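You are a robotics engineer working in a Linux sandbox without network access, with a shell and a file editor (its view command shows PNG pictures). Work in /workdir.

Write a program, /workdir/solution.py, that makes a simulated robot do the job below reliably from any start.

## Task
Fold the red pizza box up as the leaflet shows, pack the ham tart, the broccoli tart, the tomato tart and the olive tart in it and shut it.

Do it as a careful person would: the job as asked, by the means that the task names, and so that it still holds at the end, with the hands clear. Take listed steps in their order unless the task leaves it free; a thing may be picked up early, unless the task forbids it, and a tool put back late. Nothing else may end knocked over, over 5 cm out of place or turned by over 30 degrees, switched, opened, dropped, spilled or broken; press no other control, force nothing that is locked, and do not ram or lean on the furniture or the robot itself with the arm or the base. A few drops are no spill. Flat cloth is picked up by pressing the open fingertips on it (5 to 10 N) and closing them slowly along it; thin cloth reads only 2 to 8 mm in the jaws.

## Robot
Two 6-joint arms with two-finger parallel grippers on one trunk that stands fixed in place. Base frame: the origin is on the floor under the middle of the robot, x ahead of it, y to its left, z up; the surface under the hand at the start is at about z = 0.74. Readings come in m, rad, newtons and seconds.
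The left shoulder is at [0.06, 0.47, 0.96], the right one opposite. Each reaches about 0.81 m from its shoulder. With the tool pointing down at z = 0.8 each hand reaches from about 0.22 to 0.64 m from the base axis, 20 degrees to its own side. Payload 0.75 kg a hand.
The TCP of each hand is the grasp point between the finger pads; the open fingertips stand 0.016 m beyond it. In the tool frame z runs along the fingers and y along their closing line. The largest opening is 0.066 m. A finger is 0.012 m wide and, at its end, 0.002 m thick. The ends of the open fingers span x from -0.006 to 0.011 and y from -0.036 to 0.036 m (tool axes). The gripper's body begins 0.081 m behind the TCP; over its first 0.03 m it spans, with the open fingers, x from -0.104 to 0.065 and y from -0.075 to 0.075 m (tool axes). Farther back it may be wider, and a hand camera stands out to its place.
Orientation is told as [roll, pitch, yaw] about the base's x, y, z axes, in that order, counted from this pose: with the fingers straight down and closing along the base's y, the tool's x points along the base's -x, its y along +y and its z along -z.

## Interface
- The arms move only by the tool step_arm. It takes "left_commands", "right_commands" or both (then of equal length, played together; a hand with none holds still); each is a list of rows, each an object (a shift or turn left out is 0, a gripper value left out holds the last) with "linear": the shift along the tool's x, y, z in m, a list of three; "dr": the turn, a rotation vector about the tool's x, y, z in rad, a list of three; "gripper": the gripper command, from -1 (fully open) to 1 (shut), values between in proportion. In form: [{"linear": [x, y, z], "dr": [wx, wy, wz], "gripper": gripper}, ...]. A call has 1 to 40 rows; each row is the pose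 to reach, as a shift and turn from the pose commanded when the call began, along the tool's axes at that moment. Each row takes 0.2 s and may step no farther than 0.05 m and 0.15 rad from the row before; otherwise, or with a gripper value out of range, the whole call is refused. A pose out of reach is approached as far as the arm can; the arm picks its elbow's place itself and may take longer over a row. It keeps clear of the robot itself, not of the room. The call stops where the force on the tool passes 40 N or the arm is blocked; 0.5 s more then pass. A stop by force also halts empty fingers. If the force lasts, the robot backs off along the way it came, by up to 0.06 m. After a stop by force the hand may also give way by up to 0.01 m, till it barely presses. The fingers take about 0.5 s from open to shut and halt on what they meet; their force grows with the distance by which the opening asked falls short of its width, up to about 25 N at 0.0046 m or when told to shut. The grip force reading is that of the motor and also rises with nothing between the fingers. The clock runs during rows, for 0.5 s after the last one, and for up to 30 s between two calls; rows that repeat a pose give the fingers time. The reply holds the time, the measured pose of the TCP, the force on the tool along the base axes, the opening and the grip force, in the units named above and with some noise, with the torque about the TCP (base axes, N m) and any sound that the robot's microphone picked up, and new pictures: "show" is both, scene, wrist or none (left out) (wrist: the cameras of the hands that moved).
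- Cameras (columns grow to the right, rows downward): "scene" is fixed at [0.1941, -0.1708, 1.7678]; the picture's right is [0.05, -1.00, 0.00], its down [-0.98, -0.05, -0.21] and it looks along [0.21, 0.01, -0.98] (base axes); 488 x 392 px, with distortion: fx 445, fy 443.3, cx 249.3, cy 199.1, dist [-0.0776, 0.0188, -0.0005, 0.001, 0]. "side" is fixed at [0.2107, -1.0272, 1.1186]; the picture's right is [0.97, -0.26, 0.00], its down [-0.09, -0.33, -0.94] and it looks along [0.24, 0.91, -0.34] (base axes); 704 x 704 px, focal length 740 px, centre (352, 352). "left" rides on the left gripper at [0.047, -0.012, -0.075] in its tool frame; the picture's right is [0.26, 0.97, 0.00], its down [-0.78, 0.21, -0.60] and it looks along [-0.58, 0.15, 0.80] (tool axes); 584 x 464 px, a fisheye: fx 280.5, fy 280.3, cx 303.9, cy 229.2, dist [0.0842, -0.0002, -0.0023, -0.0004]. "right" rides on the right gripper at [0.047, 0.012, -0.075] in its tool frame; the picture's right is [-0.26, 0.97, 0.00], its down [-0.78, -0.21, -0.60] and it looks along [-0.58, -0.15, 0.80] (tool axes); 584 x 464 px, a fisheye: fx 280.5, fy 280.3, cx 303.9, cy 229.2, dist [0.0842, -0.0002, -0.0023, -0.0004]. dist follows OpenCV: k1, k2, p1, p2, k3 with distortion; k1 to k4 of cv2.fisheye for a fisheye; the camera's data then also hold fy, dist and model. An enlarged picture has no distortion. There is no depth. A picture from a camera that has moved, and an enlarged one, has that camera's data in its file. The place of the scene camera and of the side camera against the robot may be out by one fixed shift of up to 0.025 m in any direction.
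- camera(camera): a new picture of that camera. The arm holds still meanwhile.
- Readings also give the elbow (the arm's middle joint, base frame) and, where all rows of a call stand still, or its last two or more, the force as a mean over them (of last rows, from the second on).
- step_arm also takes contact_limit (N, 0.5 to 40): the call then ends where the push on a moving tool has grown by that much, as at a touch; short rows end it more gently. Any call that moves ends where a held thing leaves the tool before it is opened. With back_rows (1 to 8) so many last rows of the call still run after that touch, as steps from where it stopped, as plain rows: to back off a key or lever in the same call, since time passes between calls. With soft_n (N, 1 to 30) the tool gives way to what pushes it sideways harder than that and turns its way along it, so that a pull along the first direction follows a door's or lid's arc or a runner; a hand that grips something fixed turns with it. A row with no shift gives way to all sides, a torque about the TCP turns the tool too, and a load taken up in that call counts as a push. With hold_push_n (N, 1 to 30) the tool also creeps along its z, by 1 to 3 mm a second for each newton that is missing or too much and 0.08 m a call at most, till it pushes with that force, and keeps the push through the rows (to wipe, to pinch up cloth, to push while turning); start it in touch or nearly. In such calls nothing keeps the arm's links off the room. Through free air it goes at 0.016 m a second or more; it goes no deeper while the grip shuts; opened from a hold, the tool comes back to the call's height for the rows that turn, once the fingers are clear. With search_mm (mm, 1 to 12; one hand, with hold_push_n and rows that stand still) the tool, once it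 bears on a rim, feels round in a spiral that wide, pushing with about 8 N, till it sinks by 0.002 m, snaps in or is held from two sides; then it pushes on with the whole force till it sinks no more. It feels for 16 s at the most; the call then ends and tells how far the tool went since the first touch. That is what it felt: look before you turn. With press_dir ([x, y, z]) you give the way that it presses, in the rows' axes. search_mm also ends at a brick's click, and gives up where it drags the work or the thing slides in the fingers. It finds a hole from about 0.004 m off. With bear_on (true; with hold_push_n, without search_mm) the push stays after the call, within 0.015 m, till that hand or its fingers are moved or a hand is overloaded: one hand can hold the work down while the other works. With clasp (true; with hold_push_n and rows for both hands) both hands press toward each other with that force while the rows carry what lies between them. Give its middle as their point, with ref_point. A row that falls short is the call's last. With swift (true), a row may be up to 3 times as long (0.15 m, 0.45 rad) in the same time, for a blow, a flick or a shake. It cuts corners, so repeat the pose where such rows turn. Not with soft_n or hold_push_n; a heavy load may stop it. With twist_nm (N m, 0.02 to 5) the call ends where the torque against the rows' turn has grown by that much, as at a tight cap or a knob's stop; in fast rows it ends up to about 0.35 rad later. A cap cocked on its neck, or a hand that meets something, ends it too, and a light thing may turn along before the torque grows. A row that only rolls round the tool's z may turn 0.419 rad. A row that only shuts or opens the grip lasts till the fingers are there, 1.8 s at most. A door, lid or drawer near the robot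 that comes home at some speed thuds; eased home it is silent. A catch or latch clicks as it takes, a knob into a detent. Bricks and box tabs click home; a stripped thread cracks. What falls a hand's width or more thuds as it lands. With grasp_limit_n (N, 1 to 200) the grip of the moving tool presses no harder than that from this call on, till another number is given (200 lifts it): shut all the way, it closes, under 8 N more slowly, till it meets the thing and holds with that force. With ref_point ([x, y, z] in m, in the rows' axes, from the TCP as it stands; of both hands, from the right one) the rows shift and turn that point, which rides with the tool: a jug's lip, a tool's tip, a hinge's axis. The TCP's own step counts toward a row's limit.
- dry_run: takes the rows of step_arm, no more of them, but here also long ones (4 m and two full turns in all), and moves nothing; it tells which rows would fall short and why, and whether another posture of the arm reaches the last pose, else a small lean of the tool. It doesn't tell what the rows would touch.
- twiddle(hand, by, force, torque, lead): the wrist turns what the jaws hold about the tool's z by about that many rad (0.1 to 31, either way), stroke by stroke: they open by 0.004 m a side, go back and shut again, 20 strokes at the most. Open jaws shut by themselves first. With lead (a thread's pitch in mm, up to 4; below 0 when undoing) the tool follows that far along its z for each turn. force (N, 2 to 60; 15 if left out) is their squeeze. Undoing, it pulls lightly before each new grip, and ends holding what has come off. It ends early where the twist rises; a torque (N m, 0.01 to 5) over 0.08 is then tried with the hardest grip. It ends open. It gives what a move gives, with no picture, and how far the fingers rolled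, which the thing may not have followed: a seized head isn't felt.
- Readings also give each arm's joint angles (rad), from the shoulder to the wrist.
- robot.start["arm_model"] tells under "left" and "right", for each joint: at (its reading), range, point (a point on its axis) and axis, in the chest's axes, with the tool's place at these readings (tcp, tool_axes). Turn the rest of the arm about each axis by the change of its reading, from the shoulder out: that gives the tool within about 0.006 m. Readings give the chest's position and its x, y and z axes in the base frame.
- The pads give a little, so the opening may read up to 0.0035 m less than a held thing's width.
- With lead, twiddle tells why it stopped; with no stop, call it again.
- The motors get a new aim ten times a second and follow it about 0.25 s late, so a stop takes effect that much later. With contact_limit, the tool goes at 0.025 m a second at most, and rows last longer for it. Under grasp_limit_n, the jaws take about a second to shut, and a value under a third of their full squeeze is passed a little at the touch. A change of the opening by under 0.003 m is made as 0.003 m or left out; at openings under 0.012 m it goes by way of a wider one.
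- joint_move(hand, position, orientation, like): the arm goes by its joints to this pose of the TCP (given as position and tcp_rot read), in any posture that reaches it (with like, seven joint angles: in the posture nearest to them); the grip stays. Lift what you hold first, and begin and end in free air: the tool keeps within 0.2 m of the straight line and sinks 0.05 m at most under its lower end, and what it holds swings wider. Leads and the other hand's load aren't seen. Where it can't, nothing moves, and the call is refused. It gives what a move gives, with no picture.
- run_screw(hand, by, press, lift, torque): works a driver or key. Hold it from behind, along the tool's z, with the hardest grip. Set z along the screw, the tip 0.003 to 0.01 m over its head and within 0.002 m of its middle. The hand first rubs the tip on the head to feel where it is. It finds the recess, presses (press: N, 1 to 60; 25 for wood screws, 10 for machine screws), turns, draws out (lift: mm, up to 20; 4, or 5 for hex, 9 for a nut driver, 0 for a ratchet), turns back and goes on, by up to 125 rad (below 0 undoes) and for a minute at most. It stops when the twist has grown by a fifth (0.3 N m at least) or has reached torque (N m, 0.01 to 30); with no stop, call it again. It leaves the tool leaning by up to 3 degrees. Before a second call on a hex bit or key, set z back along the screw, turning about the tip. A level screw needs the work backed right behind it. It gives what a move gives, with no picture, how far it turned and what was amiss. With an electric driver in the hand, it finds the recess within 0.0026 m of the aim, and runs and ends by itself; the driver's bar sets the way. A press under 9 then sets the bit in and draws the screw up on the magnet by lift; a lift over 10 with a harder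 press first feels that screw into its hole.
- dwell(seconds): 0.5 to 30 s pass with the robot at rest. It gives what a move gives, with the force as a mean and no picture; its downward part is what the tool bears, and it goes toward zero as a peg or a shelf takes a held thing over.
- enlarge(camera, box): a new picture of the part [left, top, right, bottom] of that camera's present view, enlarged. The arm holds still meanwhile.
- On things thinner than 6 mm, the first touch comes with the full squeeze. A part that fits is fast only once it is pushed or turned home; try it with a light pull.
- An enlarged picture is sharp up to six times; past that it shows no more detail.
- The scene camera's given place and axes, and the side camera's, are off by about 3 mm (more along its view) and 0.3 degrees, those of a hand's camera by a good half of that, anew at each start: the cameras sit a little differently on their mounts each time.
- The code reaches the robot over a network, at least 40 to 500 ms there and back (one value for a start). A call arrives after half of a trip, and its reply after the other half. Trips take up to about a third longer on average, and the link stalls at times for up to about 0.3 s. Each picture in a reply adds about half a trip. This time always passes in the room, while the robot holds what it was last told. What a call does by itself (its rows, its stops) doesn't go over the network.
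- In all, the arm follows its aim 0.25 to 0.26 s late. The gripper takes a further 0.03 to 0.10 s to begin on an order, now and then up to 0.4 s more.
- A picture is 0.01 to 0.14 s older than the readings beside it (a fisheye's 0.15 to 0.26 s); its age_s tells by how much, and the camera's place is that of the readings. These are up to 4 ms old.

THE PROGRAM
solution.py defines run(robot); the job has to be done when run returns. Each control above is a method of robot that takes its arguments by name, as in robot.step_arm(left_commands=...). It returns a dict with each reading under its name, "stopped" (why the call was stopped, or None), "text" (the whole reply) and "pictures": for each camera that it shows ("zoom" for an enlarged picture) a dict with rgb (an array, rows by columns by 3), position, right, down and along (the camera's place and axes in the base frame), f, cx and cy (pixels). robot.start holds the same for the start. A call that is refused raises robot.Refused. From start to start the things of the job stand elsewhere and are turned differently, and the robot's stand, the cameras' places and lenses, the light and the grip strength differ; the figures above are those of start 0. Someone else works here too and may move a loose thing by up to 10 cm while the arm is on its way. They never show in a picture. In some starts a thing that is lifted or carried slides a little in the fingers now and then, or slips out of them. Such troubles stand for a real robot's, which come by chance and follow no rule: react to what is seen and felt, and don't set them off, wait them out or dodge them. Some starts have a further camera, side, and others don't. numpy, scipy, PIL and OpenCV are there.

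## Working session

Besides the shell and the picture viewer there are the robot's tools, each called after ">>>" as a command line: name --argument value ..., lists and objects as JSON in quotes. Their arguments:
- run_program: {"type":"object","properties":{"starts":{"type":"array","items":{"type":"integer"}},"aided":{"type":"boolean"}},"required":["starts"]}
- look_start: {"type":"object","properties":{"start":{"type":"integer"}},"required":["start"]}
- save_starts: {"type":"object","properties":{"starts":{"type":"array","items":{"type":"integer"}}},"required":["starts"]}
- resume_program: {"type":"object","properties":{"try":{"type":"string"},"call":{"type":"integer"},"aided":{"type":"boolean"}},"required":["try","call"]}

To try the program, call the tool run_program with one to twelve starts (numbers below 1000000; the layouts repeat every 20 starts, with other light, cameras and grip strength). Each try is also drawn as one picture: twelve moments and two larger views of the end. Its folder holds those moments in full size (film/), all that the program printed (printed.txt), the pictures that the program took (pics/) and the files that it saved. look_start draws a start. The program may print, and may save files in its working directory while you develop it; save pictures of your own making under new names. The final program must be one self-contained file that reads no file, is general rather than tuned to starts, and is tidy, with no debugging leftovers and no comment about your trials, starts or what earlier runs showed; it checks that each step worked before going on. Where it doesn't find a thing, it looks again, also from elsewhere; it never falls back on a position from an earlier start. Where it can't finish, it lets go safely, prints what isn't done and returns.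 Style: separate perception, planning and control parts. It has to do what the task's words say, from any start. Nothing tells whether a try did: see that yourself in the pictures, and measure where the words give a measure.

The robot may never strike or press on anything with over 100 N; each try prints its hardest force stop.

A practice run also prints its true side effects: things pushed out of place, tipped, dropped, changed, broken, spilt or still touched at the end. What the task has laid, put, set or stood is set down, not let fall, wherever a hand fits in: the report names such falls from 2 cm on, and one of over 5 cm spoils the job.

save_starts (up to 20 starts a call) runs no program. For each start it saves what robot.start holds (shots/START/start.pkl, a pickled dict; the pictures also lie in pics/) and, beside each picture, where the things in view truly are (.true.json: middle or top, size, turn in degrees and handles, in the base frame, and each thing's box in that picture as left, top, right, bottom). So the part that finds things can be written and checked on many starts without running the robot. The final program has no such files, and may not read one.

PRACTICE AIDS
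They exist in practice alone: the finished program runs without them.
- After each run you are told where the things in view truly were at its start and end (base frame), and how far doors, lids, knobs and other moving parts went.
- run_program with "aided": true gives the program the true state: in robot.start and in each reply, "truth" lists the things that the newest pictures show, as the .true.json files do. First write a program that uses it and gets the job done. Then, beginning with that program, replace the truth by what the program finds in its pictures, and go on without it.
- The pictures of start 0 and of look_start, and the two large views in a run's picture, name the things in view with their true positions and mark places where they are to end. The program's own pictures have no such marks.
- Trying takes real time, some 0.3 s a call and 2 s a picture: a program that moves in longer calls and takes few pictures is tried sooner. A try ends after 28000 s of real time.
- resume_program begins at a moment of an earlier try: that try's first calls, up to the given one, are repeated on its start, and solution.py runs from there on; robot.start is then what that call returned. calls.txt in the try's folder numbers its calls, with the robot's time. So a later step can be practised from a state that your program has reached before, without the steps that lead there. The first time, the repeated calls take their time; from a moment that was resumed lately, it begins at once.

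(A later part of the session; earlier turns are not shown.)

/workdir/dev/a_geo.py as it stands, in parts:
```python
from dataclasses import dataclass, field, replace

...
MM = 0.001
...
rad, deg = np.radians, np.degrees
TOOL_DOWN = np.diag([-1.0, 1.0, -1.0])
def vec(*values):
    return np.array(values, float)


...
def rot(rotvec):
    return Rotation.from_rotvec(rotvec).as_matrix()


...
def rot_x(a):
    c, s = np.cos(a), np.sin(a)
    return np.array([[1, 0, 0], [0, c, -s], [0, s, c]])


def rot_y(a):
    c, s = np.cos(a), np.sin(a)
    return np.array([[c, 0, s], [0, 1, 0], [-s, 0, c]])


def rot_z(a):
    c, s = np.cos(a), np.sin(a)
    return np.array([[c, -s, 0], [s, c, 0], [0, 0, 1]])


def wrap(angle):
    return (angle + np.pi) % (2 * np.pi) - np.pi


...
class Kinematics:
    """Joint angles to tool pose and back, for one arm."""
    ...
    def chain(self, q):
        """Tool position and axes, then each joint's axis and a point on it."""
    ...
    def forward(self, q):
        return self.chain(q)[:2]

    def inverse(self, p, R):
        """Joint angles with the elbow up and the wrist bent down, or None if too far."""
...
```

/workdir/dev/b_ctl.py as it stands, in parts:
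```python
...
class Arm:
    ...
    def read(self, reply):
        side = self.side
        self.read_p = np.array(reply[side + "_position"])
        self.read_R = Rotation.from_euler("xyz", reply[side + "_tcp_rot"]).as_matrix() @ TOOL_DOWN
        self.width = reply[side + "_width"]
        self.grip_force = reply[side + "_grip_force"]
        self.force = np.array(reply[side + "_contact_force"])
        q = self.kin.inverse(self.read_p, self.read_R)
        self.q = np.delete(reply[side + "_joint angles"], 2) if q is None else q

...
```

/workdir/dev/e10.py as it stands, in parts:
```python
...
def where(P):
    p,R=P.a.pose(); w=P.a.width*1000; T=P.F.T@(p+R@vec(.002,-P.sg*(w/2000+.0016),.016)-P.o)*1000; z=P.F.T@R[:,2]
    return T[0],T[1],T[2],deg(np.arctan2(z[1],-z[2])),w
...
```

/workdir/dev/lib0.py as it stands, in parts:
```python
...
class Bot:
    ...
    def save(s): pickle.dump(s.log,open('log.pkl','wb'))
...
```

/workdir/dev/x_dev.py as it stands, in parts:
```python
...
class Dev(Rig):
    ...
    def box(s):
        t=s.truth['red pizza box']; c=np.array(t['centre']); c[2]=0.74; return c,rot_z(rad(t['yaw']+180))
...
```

```bash
cd /workdir; python3 - <<'E'
from PIL import Image
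import glob
a=Image.open('runs/020_start0/pics/000_side.png').crop((150,40,400,240)).resize((625,500),Image.LANCZOS)
b=Image.open('runs/020_start0/pics/000_right.png').resize((629,500))
c=Image.open('runs/021_start0/pics/114_zoom.png').resize((500,500))
W=Image.new('RGB',(1754,500)); W.paste(a,(0,0)); W.paste(b,(625,0)); W.paste(c,(1254,0)); W.save('tmp/a.png')
E
```

```text
(no output)
```

View /workdir/tmp/a.png

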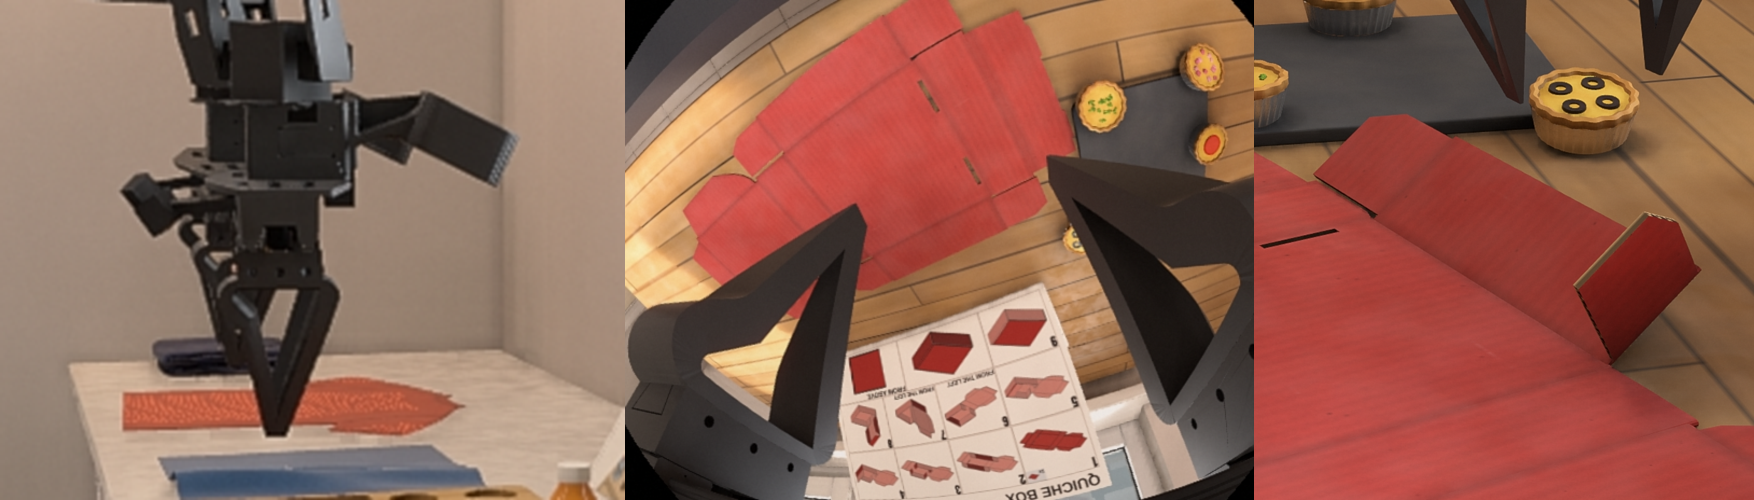

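```bash
cd /workdir
cat > dev/b_box.py <<'E'
# ---------------------------------------------------------------------------
# The box: its die-cut shape, and where its panels are once creases are bent
# ---------------------------------------------------------------------------

TABLE = 0.74
CARD = 3 * MM


@dataclass
class Panel:
    """A panel of the flat blank: x toward the left side, y toward the front wall."""

    parent: str
    hinge: np.ndarray
    out: np.ndarray
    corners: np.ndarray

    @property
    def length(self):
        return ((self.corners - self.hinge) @ self.out).max()

    def depth(self, points):
        """How far points of the blank's plane lie inside the (convex) panel."""
        a = self.corners[:, :2]
        side = np.roll(a, -1, axis=0) - a
        inward = np.stack([-side[:, 1], side[:, 0]], axis=1) / np.linalg.norm(side, axis=1)[:, None]
        return (points[:, :2] @ inward.T - (a * inward).sum(1)).min(1)


def die_cut():
    panels = {}

    def add(name, parent, hinge, out, corners):
        corners = np.array([(*c, 0) for c in corners]) * MM
        if np.cross(corners[1] - corners[0], corners[2] - corners[1])[2] < 0:
            corners = corners[::-1]
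        panels[name] = Panel(parent, vec(*hinge, 0) * MM, vec(*out, 0), corners)

    def strip(name, parent, y0, x0, y1, x1):
        add(name, parent, (0, y0), (0, np.sign(y1 - y0)), [(x0, y0), (x1, y1), (-x1, y1), (-x0, y0)])

    strip("base", "", -91.6, 86.5, 91.6, 86.5)
    strip("front wall", "base", 91.6, 88, 144.7, 88)
    strip("wall top", "front wall", 144.7, 84.4, 151.5, 84.4)
    strip("inner wall", "wall top", 151.5, 84.4, 202.6, 81.2)
    strip("back wall", "base", -91.6, 88, -145, 88)
    strip("lid", "back wall", -145, 82, -317.5, 82)
    strip("flap", "lid", -317.5, 76, -361.5, 65.5)
    side = [(86.5, -88.3), (139.7, -88.3), (139.7, 88.3), (86.5, 88.3)]
    ear = [(90.1, 88.3), (137.8, 88.3), (137.8, 128.1), (127.9, 148.3), (90.1, 148.3)]
    wing = [(82, -151), (91, -152.5), (103, -160), (115, -177), (126.5, -200), (126.5, -293), (82, -310)]
    for hand, sx in (("left", 1), ("right", -1)):
        add(f"{hand} side", "base", (sx * 86.5, 0), (sx, 0), [(sx * x, y) for x, y in side])
        add(f"{hand} wing", "lid", (sx * 82, -246), (sx, 0), [(sx * x, y) for x, y in wing])
        for end, sy in (("front", 1), ("back", -1)):
            add(f"{hand} {end} ear", f"{hand} side", (sx * 114, sy * 88.3), (0, sy),
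                [(sx * x, sy * y) for x, y in ear])
    return panels


PANELS = die_cut()
NAMES = list(PANELS)
TAB_SPAN, SLOT_SPAN = (32 * MM, 65 * MM), (83.1 * MM, 87.7 * MM)


def cut_edges(step=4 * MM):
    """Points along the blank's cut edges, their outward normals and their panels' numbers."""
    rows = []

    def add(name, a, b):
        length = np.linalg.norm(b - a)
        normal = np.cross((b - a) / length, Z)
        for s in np.arange(3 * MM, length - 2.5 * MM, step):
            point = a + (b - a) * s / length
            tab = name == "inner wall" and normal[1] > 0.9 and \
                TAB_SPAN[0] - 3 * MM < abs(point[0]) < TAB_SPAN[1] + 3 * MM
            beyond = (point + normal * 0.5 * MM)[None]
            joined = any(other != name and p.depth(beyond)[0] > 0 for other, p in PANELS.items())
            if not tab and not joined:
                rows.append((point, normal, NAMES.index(name)))

    for name, panel in PANELS.items():
        for a, b in zip(panel.corners, np.roll(panel.corners, -1, axis=0)):
            add(name, a, b)
    for low, high in (TAB_SPAN, (-TAB_SPAN[1], -TAB_SPAN[0])):
        add("base", vec(high, SLOT_SPAN[0], 0), vec(low, SLOT_SPAN[0], 0))
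        add("base", vec(low, SLOT_SPAN[1], 0), vec(high, SLOT_SPAN[1], 0))
    return [np.array(column) for column in zip(*rows)]


EDGE_POINTS, EDGE_NORMALS, EDGE_PANELS = cut_edges()


def carried_by(name):
    """The panel and all that hang on it."""
    return [name] + [n for child, p in PANELS.items() if p.parent == name for n in carried_by(child)]


@dataclass
class Box:
    """Where the middle of the base lies (on its underside), and each crease's angle."""

    p: np.ndarray
    heading: float
    angles: dict = field(default_factory=lambda: dict.fromkeys(NAMES[1:], 0.0))

    @property
    def R(self):
        return rot_z(self.heading)

    def at(self, x, y, z=0.0):
        return self.p + self.R @ vec(x, y, z)

    def bent(self, **angles):
        return replace(self, angles={**self.angles, **angles})

    def frames(self):
        """For each panel, the shift and turn that take it from the flat blank to its place."""
        frames = {"base": (self.p + Z * CARD / 2, self.R)}
        for name in NAMES[1:]:
            panel = PANELS[name]
            p, R = frames[panel.parent]
            a = self.angles[name]
            bent = R @ (rot_x(a * panel.out[1]) if panel.out[1] else rot_y(-a * panel.out[0]))
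            frames[name] = (p + (R - bent) @ panel.hinge, bent)
        return [np.array(column) for column in zip(*frames.values())]

    def place(self, points, panels):
        """World positions of points of the flat blank that lie on the numbered panels."""
        p, R = self.frames()
        return p[panels] + np.einsum("nij,nj->ni", R[panels], points)

    def point(self, name, x, y, z=0.0):
        return self.place(vec(x, y, z)[None], [NAMES.index(name)])[0]

    def outlines(self):
        return [p + panel.corners @ R.T for p, R, panel in zip(*self.frames(), PANELS.values())]

    def hides(self, eye, points, panels):
        """Which points are hidden from the eye by another panel."""
        hidden = np.zeros(len(points), bool)
        for number, (p, R, panel) in enumerate(zip(*self.frames(), PANELS.values())):
            start, ends = (eye - p) @ R, (points - p) @ R
            behind = (ends[:, 2] * np.sign(start[2]) < 0) & (panels != number)
            t = start[2] / np.where(behind, start[2] - ends[:, 2], 1.0)
            hidden |= behind & (panel.depth(start + (ends - start) * t[:, None]) > -2.5 * MM)
        return hidden


E
git mv 2>/dev/null; mv dev/b_ctl.py dev/f_ctl.py
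cat > dev/c_see.py <<'E'
# ---------------------------------------------------------------------------
# Perception
# ---------------------------------------------------------------------------


class View:
    """A picture, the camera's lens and pose, and how red each pixel is."""

    FINGER = np.array([(x, y, z) for z, xs, ys in ((19, (-8, 12), (-2, 5)), (-62, (-27, 31), (5, 46)),
                                                   (-70, (-60, 31), (-8, 46))) for x in xs for y in ys]) * MM

    def __init__(self, picture):
        self.lens, self.rgb = picture, np.asarray(picture["rgb"])
        self.p = np.array(picture["position"], float)
        u, _, vt = np.linalg.svd(np.stack([picture[k] for k in ("right", "down", "along")], axis=1))
        self.R = u @ vt
        self.pivot = self.p
        self.log = np.log(cv2.GaussianBlur(self.rgb.astype(np.float32), (0, 0), 0.7) + 8)
        self.red = self.log @ np.float32([1, -2, 1])
        self.clear = np.ones(self.red.shape, np.uint8)

    def mask_hand(self, p, R, width):
        """Leave out the fingers of the hand that carries the camera, and the lens's dark rim."""
        rows, columns = np.indices(self.clear.shape)
        self.clear[np.hypot(columns - self.lens["cx"], rows - self.lens["cy"]) > 1.15 * self.lens["f"]] = 0
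        t = np.linspace(0, 1, 9)[:, None, None, None]
        for sign in (1, -1):
            corners = (self.FINGER + Y * width / 2) * (1, sign, 1)
            chords = (corners[:, None] * t + corners * (1 - t)).reshape(-1, 3)
            hull = cv2.convexHull(self.project(p + chords @ R.T).astype(np.int32))
            cv2.fillConvexPoly(self.clear, hull, 0)

    def pixels(self, local):
        lens, x, y, z = self.lens, local[..., 0], local[..., 1], local[..., 2]
        if lens.get("model") == "fisheye":
            r = np.hypot(x, y) + 1e-12
            t = np.arctan2(r, z)
            scale = t * np.polyval([*lens["dist"][::-1], 1], np.minimum(t, 1.5) ** 2) / r
            x, y = x * scale, y * scale
        else:
            z = np.maximum(z, 1e-3)
            x, y = x / z, y / z
            if lens.get("dist") is not None:
                k1, k2, p1, p2, k3 = lens["dist"]
                r2 = np.minimum(x * x + y * y, 1.5)
                scale = 1 + r2 * (k1 + r2 * (k2 + r2 * k3))
                x, y = (x * scale + 2 * p1 * x * y + p2 * (r2 + 2 * x * x),
                        y * scale + 2 * p2 * x * y + p1 * (r2 + 2 * y * y))
        return np.stack([lens["f"] * x + lens["cx"], lens.get("fy", lens["f"]) * y + lens["cy"]], axis=-1)

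    def project(self, points):
        return self.pixels((points - self.p) @ self.R)

    def sample(self, image, pixels, outside=0.0):
        return map_coordinates(image, [pixels[..., 1], pixels[..., 0]], order=1, cval=outside, output=float)

    def sees(self, pixels):
        return self.sample(self.clear, pixels) > 0.99


@dataclass
class Edges:
    """Points on the box's cut edges, with where and which way round they show in a picture."""

    points: np.ndarray
    panels: np.ndarray
    pixels: np.ndarray
    normals: np.ndarray

    def __getitem__(self, which):
        return Edges(self.points[which], self.panels[which], self.pixels[which], self.normals[which])

    def __len__(self):
        return len(self.points)

    def misfit(self, view, box, p, R):
        """Distance in pixels from each edge as seen to the box as a camera at p, R would see it."""
        local = (box.place(self.points, self.panels) - p) @ R
        return ((view.pixels(local) - self.pixels) * self.normals).sum(1)


def expected_edges(view, box, names=NAMES):
    """The rims of the red faces that are turned toward the camera and in plain sight."""
    chosen = np.isin(EDGE_PANELS, [NAMES.index(name) for name in names])
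    flat, out, panels = EDGE_POINTS[chosen], EDGE_NORMALS[chosen], EDGE_PANELS[chosen]
    sight = view.p - box.place(flat, panels)
    facing = (sight * box.frames()[1][panels, :, 2]).sum(1) / np.linalg.norm(sight, axis=1)
    flat = flat + np.outer(np.sign(facing), Z * CARD / 2)
    points = box.place(flat, panels)
    pixels = view.project(points)
    along = view.project(box.place(flat + np.cross(Z, out) * MM, panels)) - pixels
    normals = along[:, ::-1] * (1, -1) / np.linalg.norm(along, axis=1)[:, None]
    across = ((view.project(box.place(flat + out * MM, panels)) - pixels) * normals).sum(1)
    normals *= np.sign(across)[:, None]
    plain = view.sees(pixels) & ~box.hides(view.p, points, panels) & (np.abs(facing) > 0.07)
    return Edges(flat, panels, pixels, normals)[plain]


def red_steps(view, edges, reach):
    """How sharply the red falls off at each half pixel within reach of the expected edges."""
    offsets = np.arange(-reach - 2.5, reach + 2.51, 0.5)
    lines = edges.pixels[:, None] + edges.normals[:, None] * offsets[:, None]
    red = np.where(view.sees(lines), view.sample(view.red, lines), np.nan)
    smooth = (red[:, :-2] + red[:, 1:-1] + red[:, 2:]) / 3
    steps = np.where(smooth[:, :-6] > 0.4, smooth[:, :-6] - smooth[:, 6:], 0.0)
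    return offsets[4:-4], np.nan_to_num(steps)


def measured_edges(view, edges, reach):
    """Those expected edges that show within reach, moved to where they do."""
    offsets, steps = red_steps(view, edges, reach)
    rows = np.arange(len(edges))
    peak = (steps[:, 1:-1] >= steps[:, :-2]) & (steps[:, 1:-1] > steps[:, 2:])
    nearness = 1 - 0.4 * np.abs(offsets[1:-1]) / reach
    best = (np.minimum(steps[:, 1:-1], 0.6) * peak * nearness).argmax(1) + 1
    before, top, after = (steps[rows, best + k] for k in (-1, 0, 1))
    shift = offsets[best] + 0.25 * (before - after) / np.minimum(before - 2 * top + after, -1e-6)
    found = (top > 0.2) & peak[rows, best - 1]
    return replace(edges, pixels=edges.pixels + edges.normals * shift[:, None])[found]


def robust_solve(misfit, start, spread, scale, rounds=3):
    """Gauss-Newton on pixel misfits, heeding outliers little; each unknown is drawn toward 0."""
    x = start.copy()
    for _ in range(rounds):
        r = misfit(x)
        J = np.stack([(misfit(x + 1e-6 * e) - r) / 1e-6 for e in np.eye(len(x))], axis=1)
        weight = 0.25 / (1 + (r / scale) ** 2) ** 2
        information = J.T @ (J * weight[:, None]) + np.diag(spread ** -2.0)
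        x -= np.linalg.solve(information, J.T @ (r * weight) + x / spread ** 2)
    return x, np.sqrt(np.diag(np.linalg.inv(information)))


@dataclass
class Sighting:
    """The box as fitted to a picture."""

    box: Box
    edges: Edges
    share: float
    doubt: dict


def fit_box(view, box, reaches=(8, 5, 3, 2), loose=(), slack=1.0):
    """Fit the box's place and its creases' angles to the edges in a picture.

    The loose creases may be at any angle, the others near the known one. Slack
    scales how far the camera's height and lean are distrusted.
    """
    creases = [name for name in NAMES[1:] if name in loose or abs(box.angles[name]) > 0.01]
    spread = vec(0.03, 0.03, 1.5 * MM * slack, 0.2, rad(0.4) * slack, rad(0.4) * slack,
                 *(rad(30 if name in loose else 1.5) for name in creases))

    def state(x):
        angles = {name: box.angles[name] + change for name, change in zip(creases, x[6:])}
        lean = rot_x(x[4]) @ rot_y(x[5])
        return (Box(box.p + x[:3], box.heading + x[3], {**box.angles, **angles}),
                view.pivot + lean @ (view.p - view.pivot), lean @ view.R)

    x, leaned = np.zeros(len(spread)), copy(view)
    for reach in reaches:
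        fitted, leaned.p, leaned.R = state(x)
        expected = expected_edges(leaned, fitted)
        edges = measured_edges(view, expected, reach)
        x, doubt = robust_solve(lambda x: edges.misfit(view, *state(x)), x, spread, max(1.0, reach / 2))
    edges = edges[np.abs(edges.misfit(view, *state(x))) < 1.2]
    return Sighting(state(x)[0], edges, len(edges) / max(len(expected), 60),
                    {"place": np.hypot(*doubt[:2]), **dict(zip(creases, doubt[6:]))})


def scan_creases(view, box, names, low, high):
    """The box with these creases at the common angle at which their panels' edges show best."""
    def score(angle):
        edges = expected_edges(view, box.bent(**dict.fromkeys(names, angle)), carried_by(names[0]))
        steps = red_steps(view, edges, 1.5)[1].max(1)
        return np.clip(steps, 0, 0.5).sum() / (len(edges) + 8)

    best = max(np.arange(low, high, rad(2) / len(names)), key=score)
    return box.bent(**dict.fromkeys(names, best))


def search_box(view, box, headings, radius):
    """The box moved to where, within radius of its place, its red shape fits the picture best."""
    cell, half = 4 * MM, 100
    count = int(radius / cell) + half
    dx, dy = np.meshgrid(*[np.arange(-count, count + 1) * cell] * 2)
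    pixels = view.project(np.stack([box.p[0] + dx, box.p[1] + dy, np.full_like(dx, TABLE)], axis=-1))
    seen = view.sees(pixels)
    red = np.clip((view.sample(view.red - np.median(view.red), pixels) - 0.3) / 0.25, 0, 1) * seen
    inside, beside = np.float32(red - 0.35 * seen), np.float32(red)
    best = (-np.inf, box)
    for heading in headings:
        shape = np.zeros((2 * half + 1, 2 * half + 1), np.float32)
        for outline in replace(box, heading=heading).outlines():
            rays = outline - view.p
            shadow = view.p + rays * ((TABLE - view.p[2]) / np.minimum(rays[:, 2:], -0.02))
            cv2.fillConvexPoly(shape, np.round((shadow - box.p)[:, :2] / cell + half).astype(np.int32), 1)
        rim = cv2.dilate(shape, np.ones((9, 9))) - shape
        score = cv2.matchTemplate(inside, shape, cv2.TM_CCORR) - 2 * cv2.matchTemplate(beside, rim, cv2.TM_CCORR)
        _, top, _, place = cv2.minMaxLoc(score)
        if top > best[0]:
            shift = (vec(*place, 0) - (count - half) * (X + Y)) * cell
            best = (top, replace(box, p=box.p + shift, heading=heading))
    return best[1]


E
sed -i 's/^from dataclasses import/from copy import copy\nfrom dataclasses import/' dev/a_geo.py
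cat > tmp/L.py <<'E'
import glob,json,pickle,sys,time
exec(''.join(open(f).read() for f in sorted(glob.glob('/workdir/dev/[a-w]_*.py'))))
np.set_printoptions(precision=1, suppress=True, linewidth=160)
def load(p):
    d=json.load(open(p+'.json')); d['rgb']=cv2.imread(p+'.png')[...,::-1].copy(); return d
def draw(v,s,k=1):
    im=cv2.resize(v.rgb[...,::-1],None,fx=k,fy=k); m=cv2.resize(v.clear,None,fx=k,fy=k)
    cv2.drawContours(im,cv2.findContours(m,cv2.RETR_LIST,cv2.CHAIN_APPROX_SIMPLE)[0],-1,(255,255,0))
    if s:
        for q in expected_edges(v,s.box).pixels: cv2.circle(im,(int((q[0]+.5)*k),int((q[1]+.5)*k)),1,(255,0,0),-1)
        for q in s.edges.pixels: cv2.circle(im,(int((q[0]+.5)*k),int((q[1]+.5)*k)),1,(0,255,0),-1)
    return im
def sheet(ims,cols):
    h,w=ims[0].shape[:2]; W=np.zeros((h*((len(ims)+cols-1)//cols),w*cols,3),np.uint8)
    for i,im in enumerate(ims): W[i//cols*h:i//cols*h+h,i%cols*w:i%cols*w+w]=cv2.resize(im,(w,h))
    cv2.imwrite('/workdir/tmp/a.png',W)
def truths(s):
    T={}
    for f in glob.glob(f'/workdir/shots/{s}/pics/*.true.json'):
        for t in json.load(open(f)): T[t['name']]=t
    return T
E
cat > tmp/t3.py <<'E'
exec(open('/workdir/tmp/L.py').read())
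print(len(EDGE_POINTS)); ims=[]
for s in range(20):
    st=pickle.load(open(f'shots/{s}/start.pkl','rb')); T=truths(s)['red pizza box']; t0=time.time()
    v=View(st['pictures']['scene']); b=search_box(v,Box(vec(.4,-.1,TABLE),0),rad(np.arange(-180,180,4)),.5); f=fit_box(v,b,(6,4,3,2)); t1=time.time()
    w=View(st['pictures']['right']); R=Rotation.from_euler('xyz',st['right_tcp_rot']).as_matrix()@TOOL_DOWN; w.mask_hand(np.array(st['right_position']),R,.066)
    g=fit_box(w,search_box(w,f.box,f.box.heading+rad(np.arange(-10,11,2)),.08),(20,12,8,5,3,2),slack=8)
    print(s,T['size'][:2],'scene',(f.box.p-T['centre'])[:2]*1000,round(deg(wrap(f.box.heading-rad(T['yaw']+180))),1),round(f.share,2),'wrist',(g.box.p-T['centre'])*1000,round(deg(wrap(g.box.heading-rad(T['yaw']+180))),1),round(g.share,2),len(g.edges),'t%.1f %.1f'%(t1-t0,time.time()-t1))
    if s in(0,3,8): ims.append(draw(w,g))
sheet(ims,3)
E
python3 tmp/t3.py
```

```text
516Traceback (most recent call last):
  File "/workdir/tmp/t3.py", line 4, in <module>
    st=pickle.load(open(f'shots/{s}/start.pkl','rb')); T=truths(s)['red pizza box']; t0=time.time()
                                                         ~~~~~~^^^
  File "<string>", line 20, in truths
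TypeError: string indices must be integers, not 'str'
```

View /workdir/tmp/a.png

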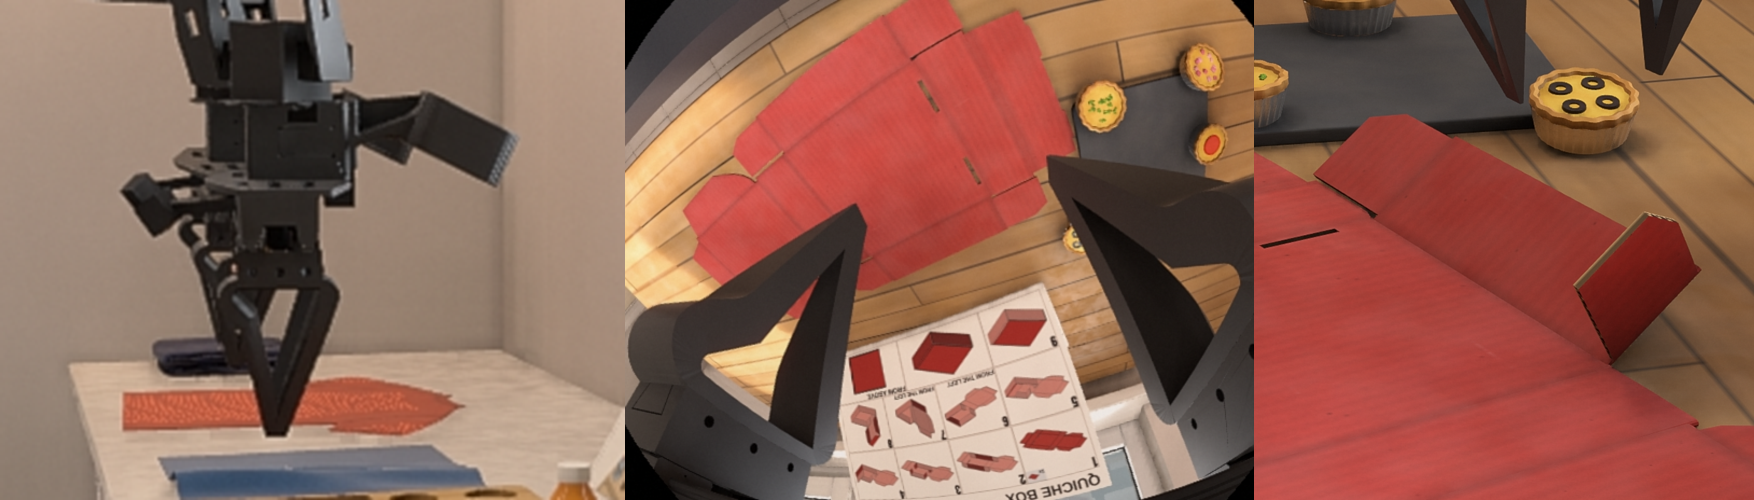

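```bash
cd /workdir; sed -i "s/for t in json.load(open(f)): T/for t in json.load(open(f))['things']: T/" tmp/L.py; python3 tmp/t3.py
```

```text
516
0 [0.173, 0.183] scene [6.5 9.4] -0.5 0.64 wrist [14.1  4.  -2.7] 5.5 0.81 278 t0.4 0.2
1 [0.173, 0.183] scene [-3.4 -1.3] -0.1 0.65 wrist [-0.3  8.1 -8.8] 1.5 0.81 279 t0.3 0.1
2 [0.173, 0.183] scene [-13.4  21.7] -0.2 0.64 wrist [-3.3  2.9 -5.8] -2.1 0.81 272 t0.3 0.1
3 [0.173, 0.183] scene [  2.7 -11.9] 0.4 0.59 wrist [-4.4  3.3 -4.8] -0.8 0.78 301 t0.3 0.1
4 [0.173, 0.183] scene [ -8.7 -14.3] 0.3 0.51 wrist [ 2.6 -2.6 -0.4] 0.5 0.76 283 t0.3 0.1
5 [0.173, 0.183] scene [17.3 11.9] -0.4 0.64 wrist [-3.   4.3  0.5] -4.7 0.85 222 t0.3 0.1
6 [0.173, 0.183] scene [-15.8   4.4] -0.2 0.71 wrist [ 4.6 -2.8 -0.9] 2.0 0.83 348 t0.3 0.1
7 [0.173, 0.183] scene [13.  10.2] 0.1 0.56 wrist [-0.4 10.8 -7. ] 1.1 0.8 301 t0.3 0.1
8 [0.173, 0.183] scene [7.4 3.2] -0.3 0.65 wrist [ 0.2  3.5 -2.4] -0.7 0.92 250 t0.3 0.1
9 [0.173, 0.183] scene [-5.1 -4.2] 0.4 0.64 wrist [-4.3 -1.  -0.7] -0.7 0.86 244 t0.3 0.1
10 [0.173, 0.183] scene [  7.4 -15.9] 0.1 0.61 wrist [-5.2  0.4 -0.1] -1.0 0.85 290 t0.3 0.1
11 [0.173, 0.183] scene [18.2 -6.6] 0.3 0.58 wrist [-0.4  9.9 -4.4] 1.4 0.85 300 t0.3 0.1
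12 [0.173, 0.183] scene [-6.   3.7] -0.4 0.58 wrist [ 0.3 -0.1 -1.3] 2.2 0.86 271 t0.3 0.1
13 [0.173, 0.183] scene [-5.5 -8.7] 0.3 0.7 wrist [ 3.2  1.7 -3.5] 2.8 0.82 274 t0.4 0.1
14 [0.173, 0.183] scene [10.3 -6.8] 0.1 0.41 wrist [ 2.9  7.5 -3.4] 1.8 0.71 283 t0.3 0.1
15 [0.173, 0.183] scene [ 0.2 -1.4] -0.4 0.66 wrist [ 11.4  -1.6 -12.2] 3.3 0.88 272 t0.3 0.1
16 [0.173, 0.183] scene [-15.3  -5.3] 0.6 0.7 wrist [ 1.3 -3.2  1.4] 3.2 0.87 266 t0.3 0.1
17 [0.173, 0.183] scene [ 5.1 14.5] -0.2 0.76 wrist [-1.9  2.  -1.4] -0.1 0.82 311 t0.3 0.1
18 [0.173, 0.183] scene [ 0.3 -8.5] 0.2 0.7 wrist [-4.  -0.3 -3.6] -2.3 0.81 302 t0.3 0.1
19 [0.173, 0.183] scene [-6.9 -1.2] -0.5 0.49 wrist [  7.2   2.4 -11. ] 2.7 0.79 331 t0.4 0.1
```

View /workdir/tmp/a.png

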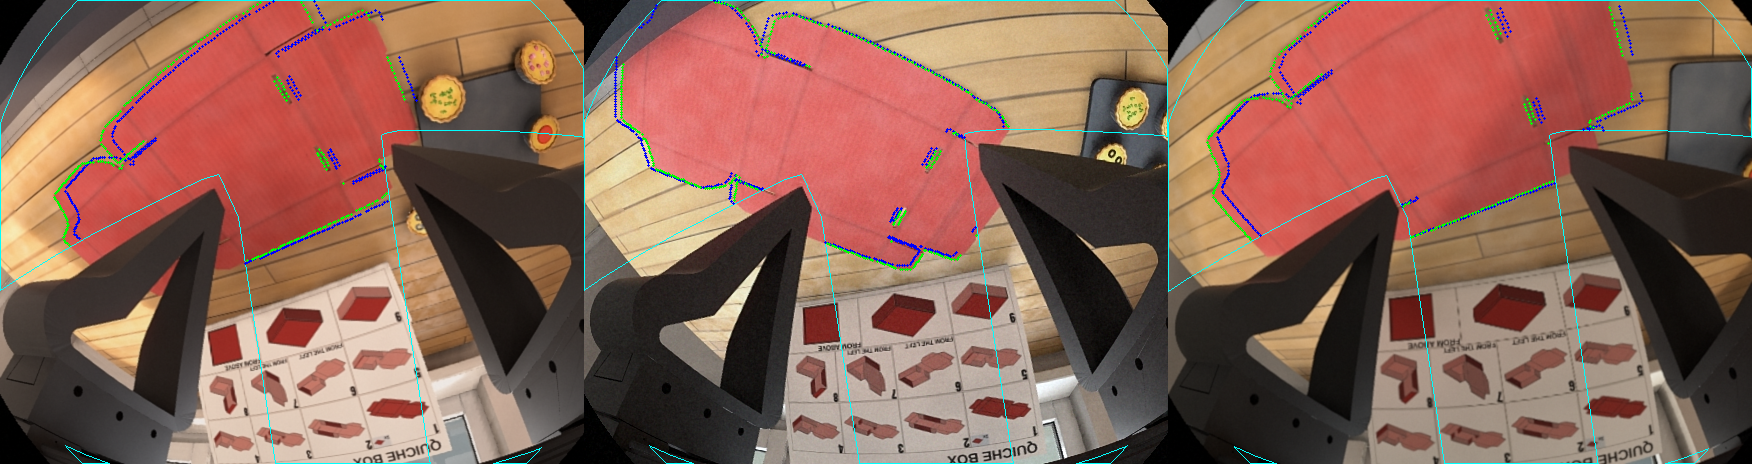

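```bash
cd /workdir; python3 - <<'E'
s=open('dev/c_see.py').read()
s=s.replace("""    FINGER = np.array([(x, y, z) for z, xs, ys in ((19, (-8, 12), (-2, 5)), (-62, (-27, 31), (5, 46)),
                                                   (-70, (-60, 31), (-8, 46))) for x in xs for y in ys]) * MM
""","""    FINGER = np.array([(x, y, z) for z, xs, ys in ((19, (-7, 10), (-2, 4)), (-62, (-26, 25), (5, 44)))
                       for x in xs for y in ys]) * MM
""")
open('dev/c_see.py','w').write(s)
E
cat > tmp/t4.py <<'E'
exec(open('/workdir/tmp/L.py').read())
run='runs/003_start0'; log=pickle.load(open(run+'/log.pkl','rb')); kin=Kinematics('right'); S=[]
box=Box(vec(.3762,-.22,TABLE),rad(8.7))
for k,f in enumerate(sorted(glob.glob(run+'/pics/*_right.png'))[:31]):
    v=View(load(f[:-4])); L=log[k]; pm=np.array(L['right_position']); Rm=Rotation.from_euler('xyz',L['right_tcp_rot']).as_matrix()@TOOL_DOWN
    v.mask_hand(pm,Rm,L['right_width']); g=fit_box(v,search_box(v,box,box.heading+rad(np.arange(-10,11,2)),.06),(20,12,8,5,3,2),slack=8)
    if len(g.edges)>80: S.append((kin.inverse(pm,Rm),Rm.T@(v.p-pm),Rm.T@v.R,v,g.edges))
print(len(S),[len(s[-1]) for s in S])
def cam(x,q,tc,Rt):
    p,R,axes,pts=kin.chain(q); lever=np.cross(axes,p-.1*R[:,2]-pts)[:,2]
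    p,R=kin.forward(q+x[:6]+x[18:24]*lever); return p+x[6:9]+R@(tc+x[9:12]),R@rot(x[12:15])@Rt
def mis(x,SS): 
    b=Box(box.p+vec(x[15],x[16],0),box.heading+x[17]); return np.concatenate([e.misfit(v,b,*cam(x,q,tc,Rt)) for q,tc,Rt,v,e in SS])
for name,sh,sag in (('none',1e-6,1e-6),('shift',.005,1e-6),('sag',1e-6,.05),('both',.005,.05)):
    sp=vec(*[.05]*6,*[sh]*3,*[.002]*3,*[.004]*3,.03,.03,.1,*[sag]*6); x=np.zeros(24)
    for sc in (30,5,2): x,d=robust_solve(lambda x:mis(x,S),x,sp,sc)
    print(name,'rms px %.2f'%np.std(mis(x,S)),'dq',deg(x[:6]),'shift',x[6:9]*1e3,'mount',x[9:12]*1e3,deg(x[12:15]),'box',x[15:17]*1e3,'sag',x[18:]*1e3)
    b=Box(box.p+vec(x[15],x[16],0),box.heading+x[17]); E=[]
    for q,tc,Rt,v,e in S:
        v.p,v.R=cam(x,q,tc,Rt); v.pivot=v.p-v.R@Rt.T@tc; g=fit_box(v,b); E.append((g.box.at(*b.R.T@(v.pivot-b.p)*(1,1,0))-v.pivot*(1,1,0)-Z*TABLE)*1e3)
    print('   local err rms',np.std(E,0),'max',np.abs(E).max(0))
E
python3 tmp/t4.py
```

```text
28 [298, 242, 197, 223, 192, 211, 170, 229, 144, 268, 105, 264, 172, 154, 235, 176, 153, 118, 96, 185, 162, 176, 182, 180, 101, 118, 189, 102]
none rms px 0.52 dq [-0.  -0.2 -0.   1.2 -1.5  5.3] shift [-0. -0.  0.] mount [-0.4 -0.   0.3] [-0.2 -0.1  0. ] box [3.7 2.4] sag [0. 0. 0. 0. 0. 0.]
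   local err rms [0.5 0.5 0.4] max [1.2 1.5 0.9]
shift rms px 0.52 dq [-0.  -0.2 -0.   1.2 -1.5  5.3] shift [-0.1 -0.1  0.1] mount [-0.4 -0.   0.3] [-0.2 -0.1  0. ] box [3.6 2.3] sag [0. 0. 0. 0. 0. 0.]
   local err rms [0.5 0.5 0.4] max [1.2 1.5 0.9]
sag rms px 0.51 dq [-0.  -0.3  0.1  1.2 -1.5  5.3] shift [-0. -0. -0.] mount [-0.4 -0.   0.3] [-0.2 -0.1  0. ] box [3.6 2.3] sag [ 0.  -3.8  8.3 -2.6 -8.1  0. ]
   local err rms [0.5 0.5 0.4] max [1.3 1.4 0.9]
both rms px 0.50 dq [-0.  -0.6  0.3  1.2 -1.4  5.3] shift [-0.1 -0.1 -2.4] mount [-0.5  0.  -0.9] [-0.2 -0.1  0. ] box [3.4 2.2] sag [ 0.  -9.4 16.1 21.8 11.1  0. ]
   local err rms [0.5 0.5 0.4] max [1.1 1.  0.9]
```

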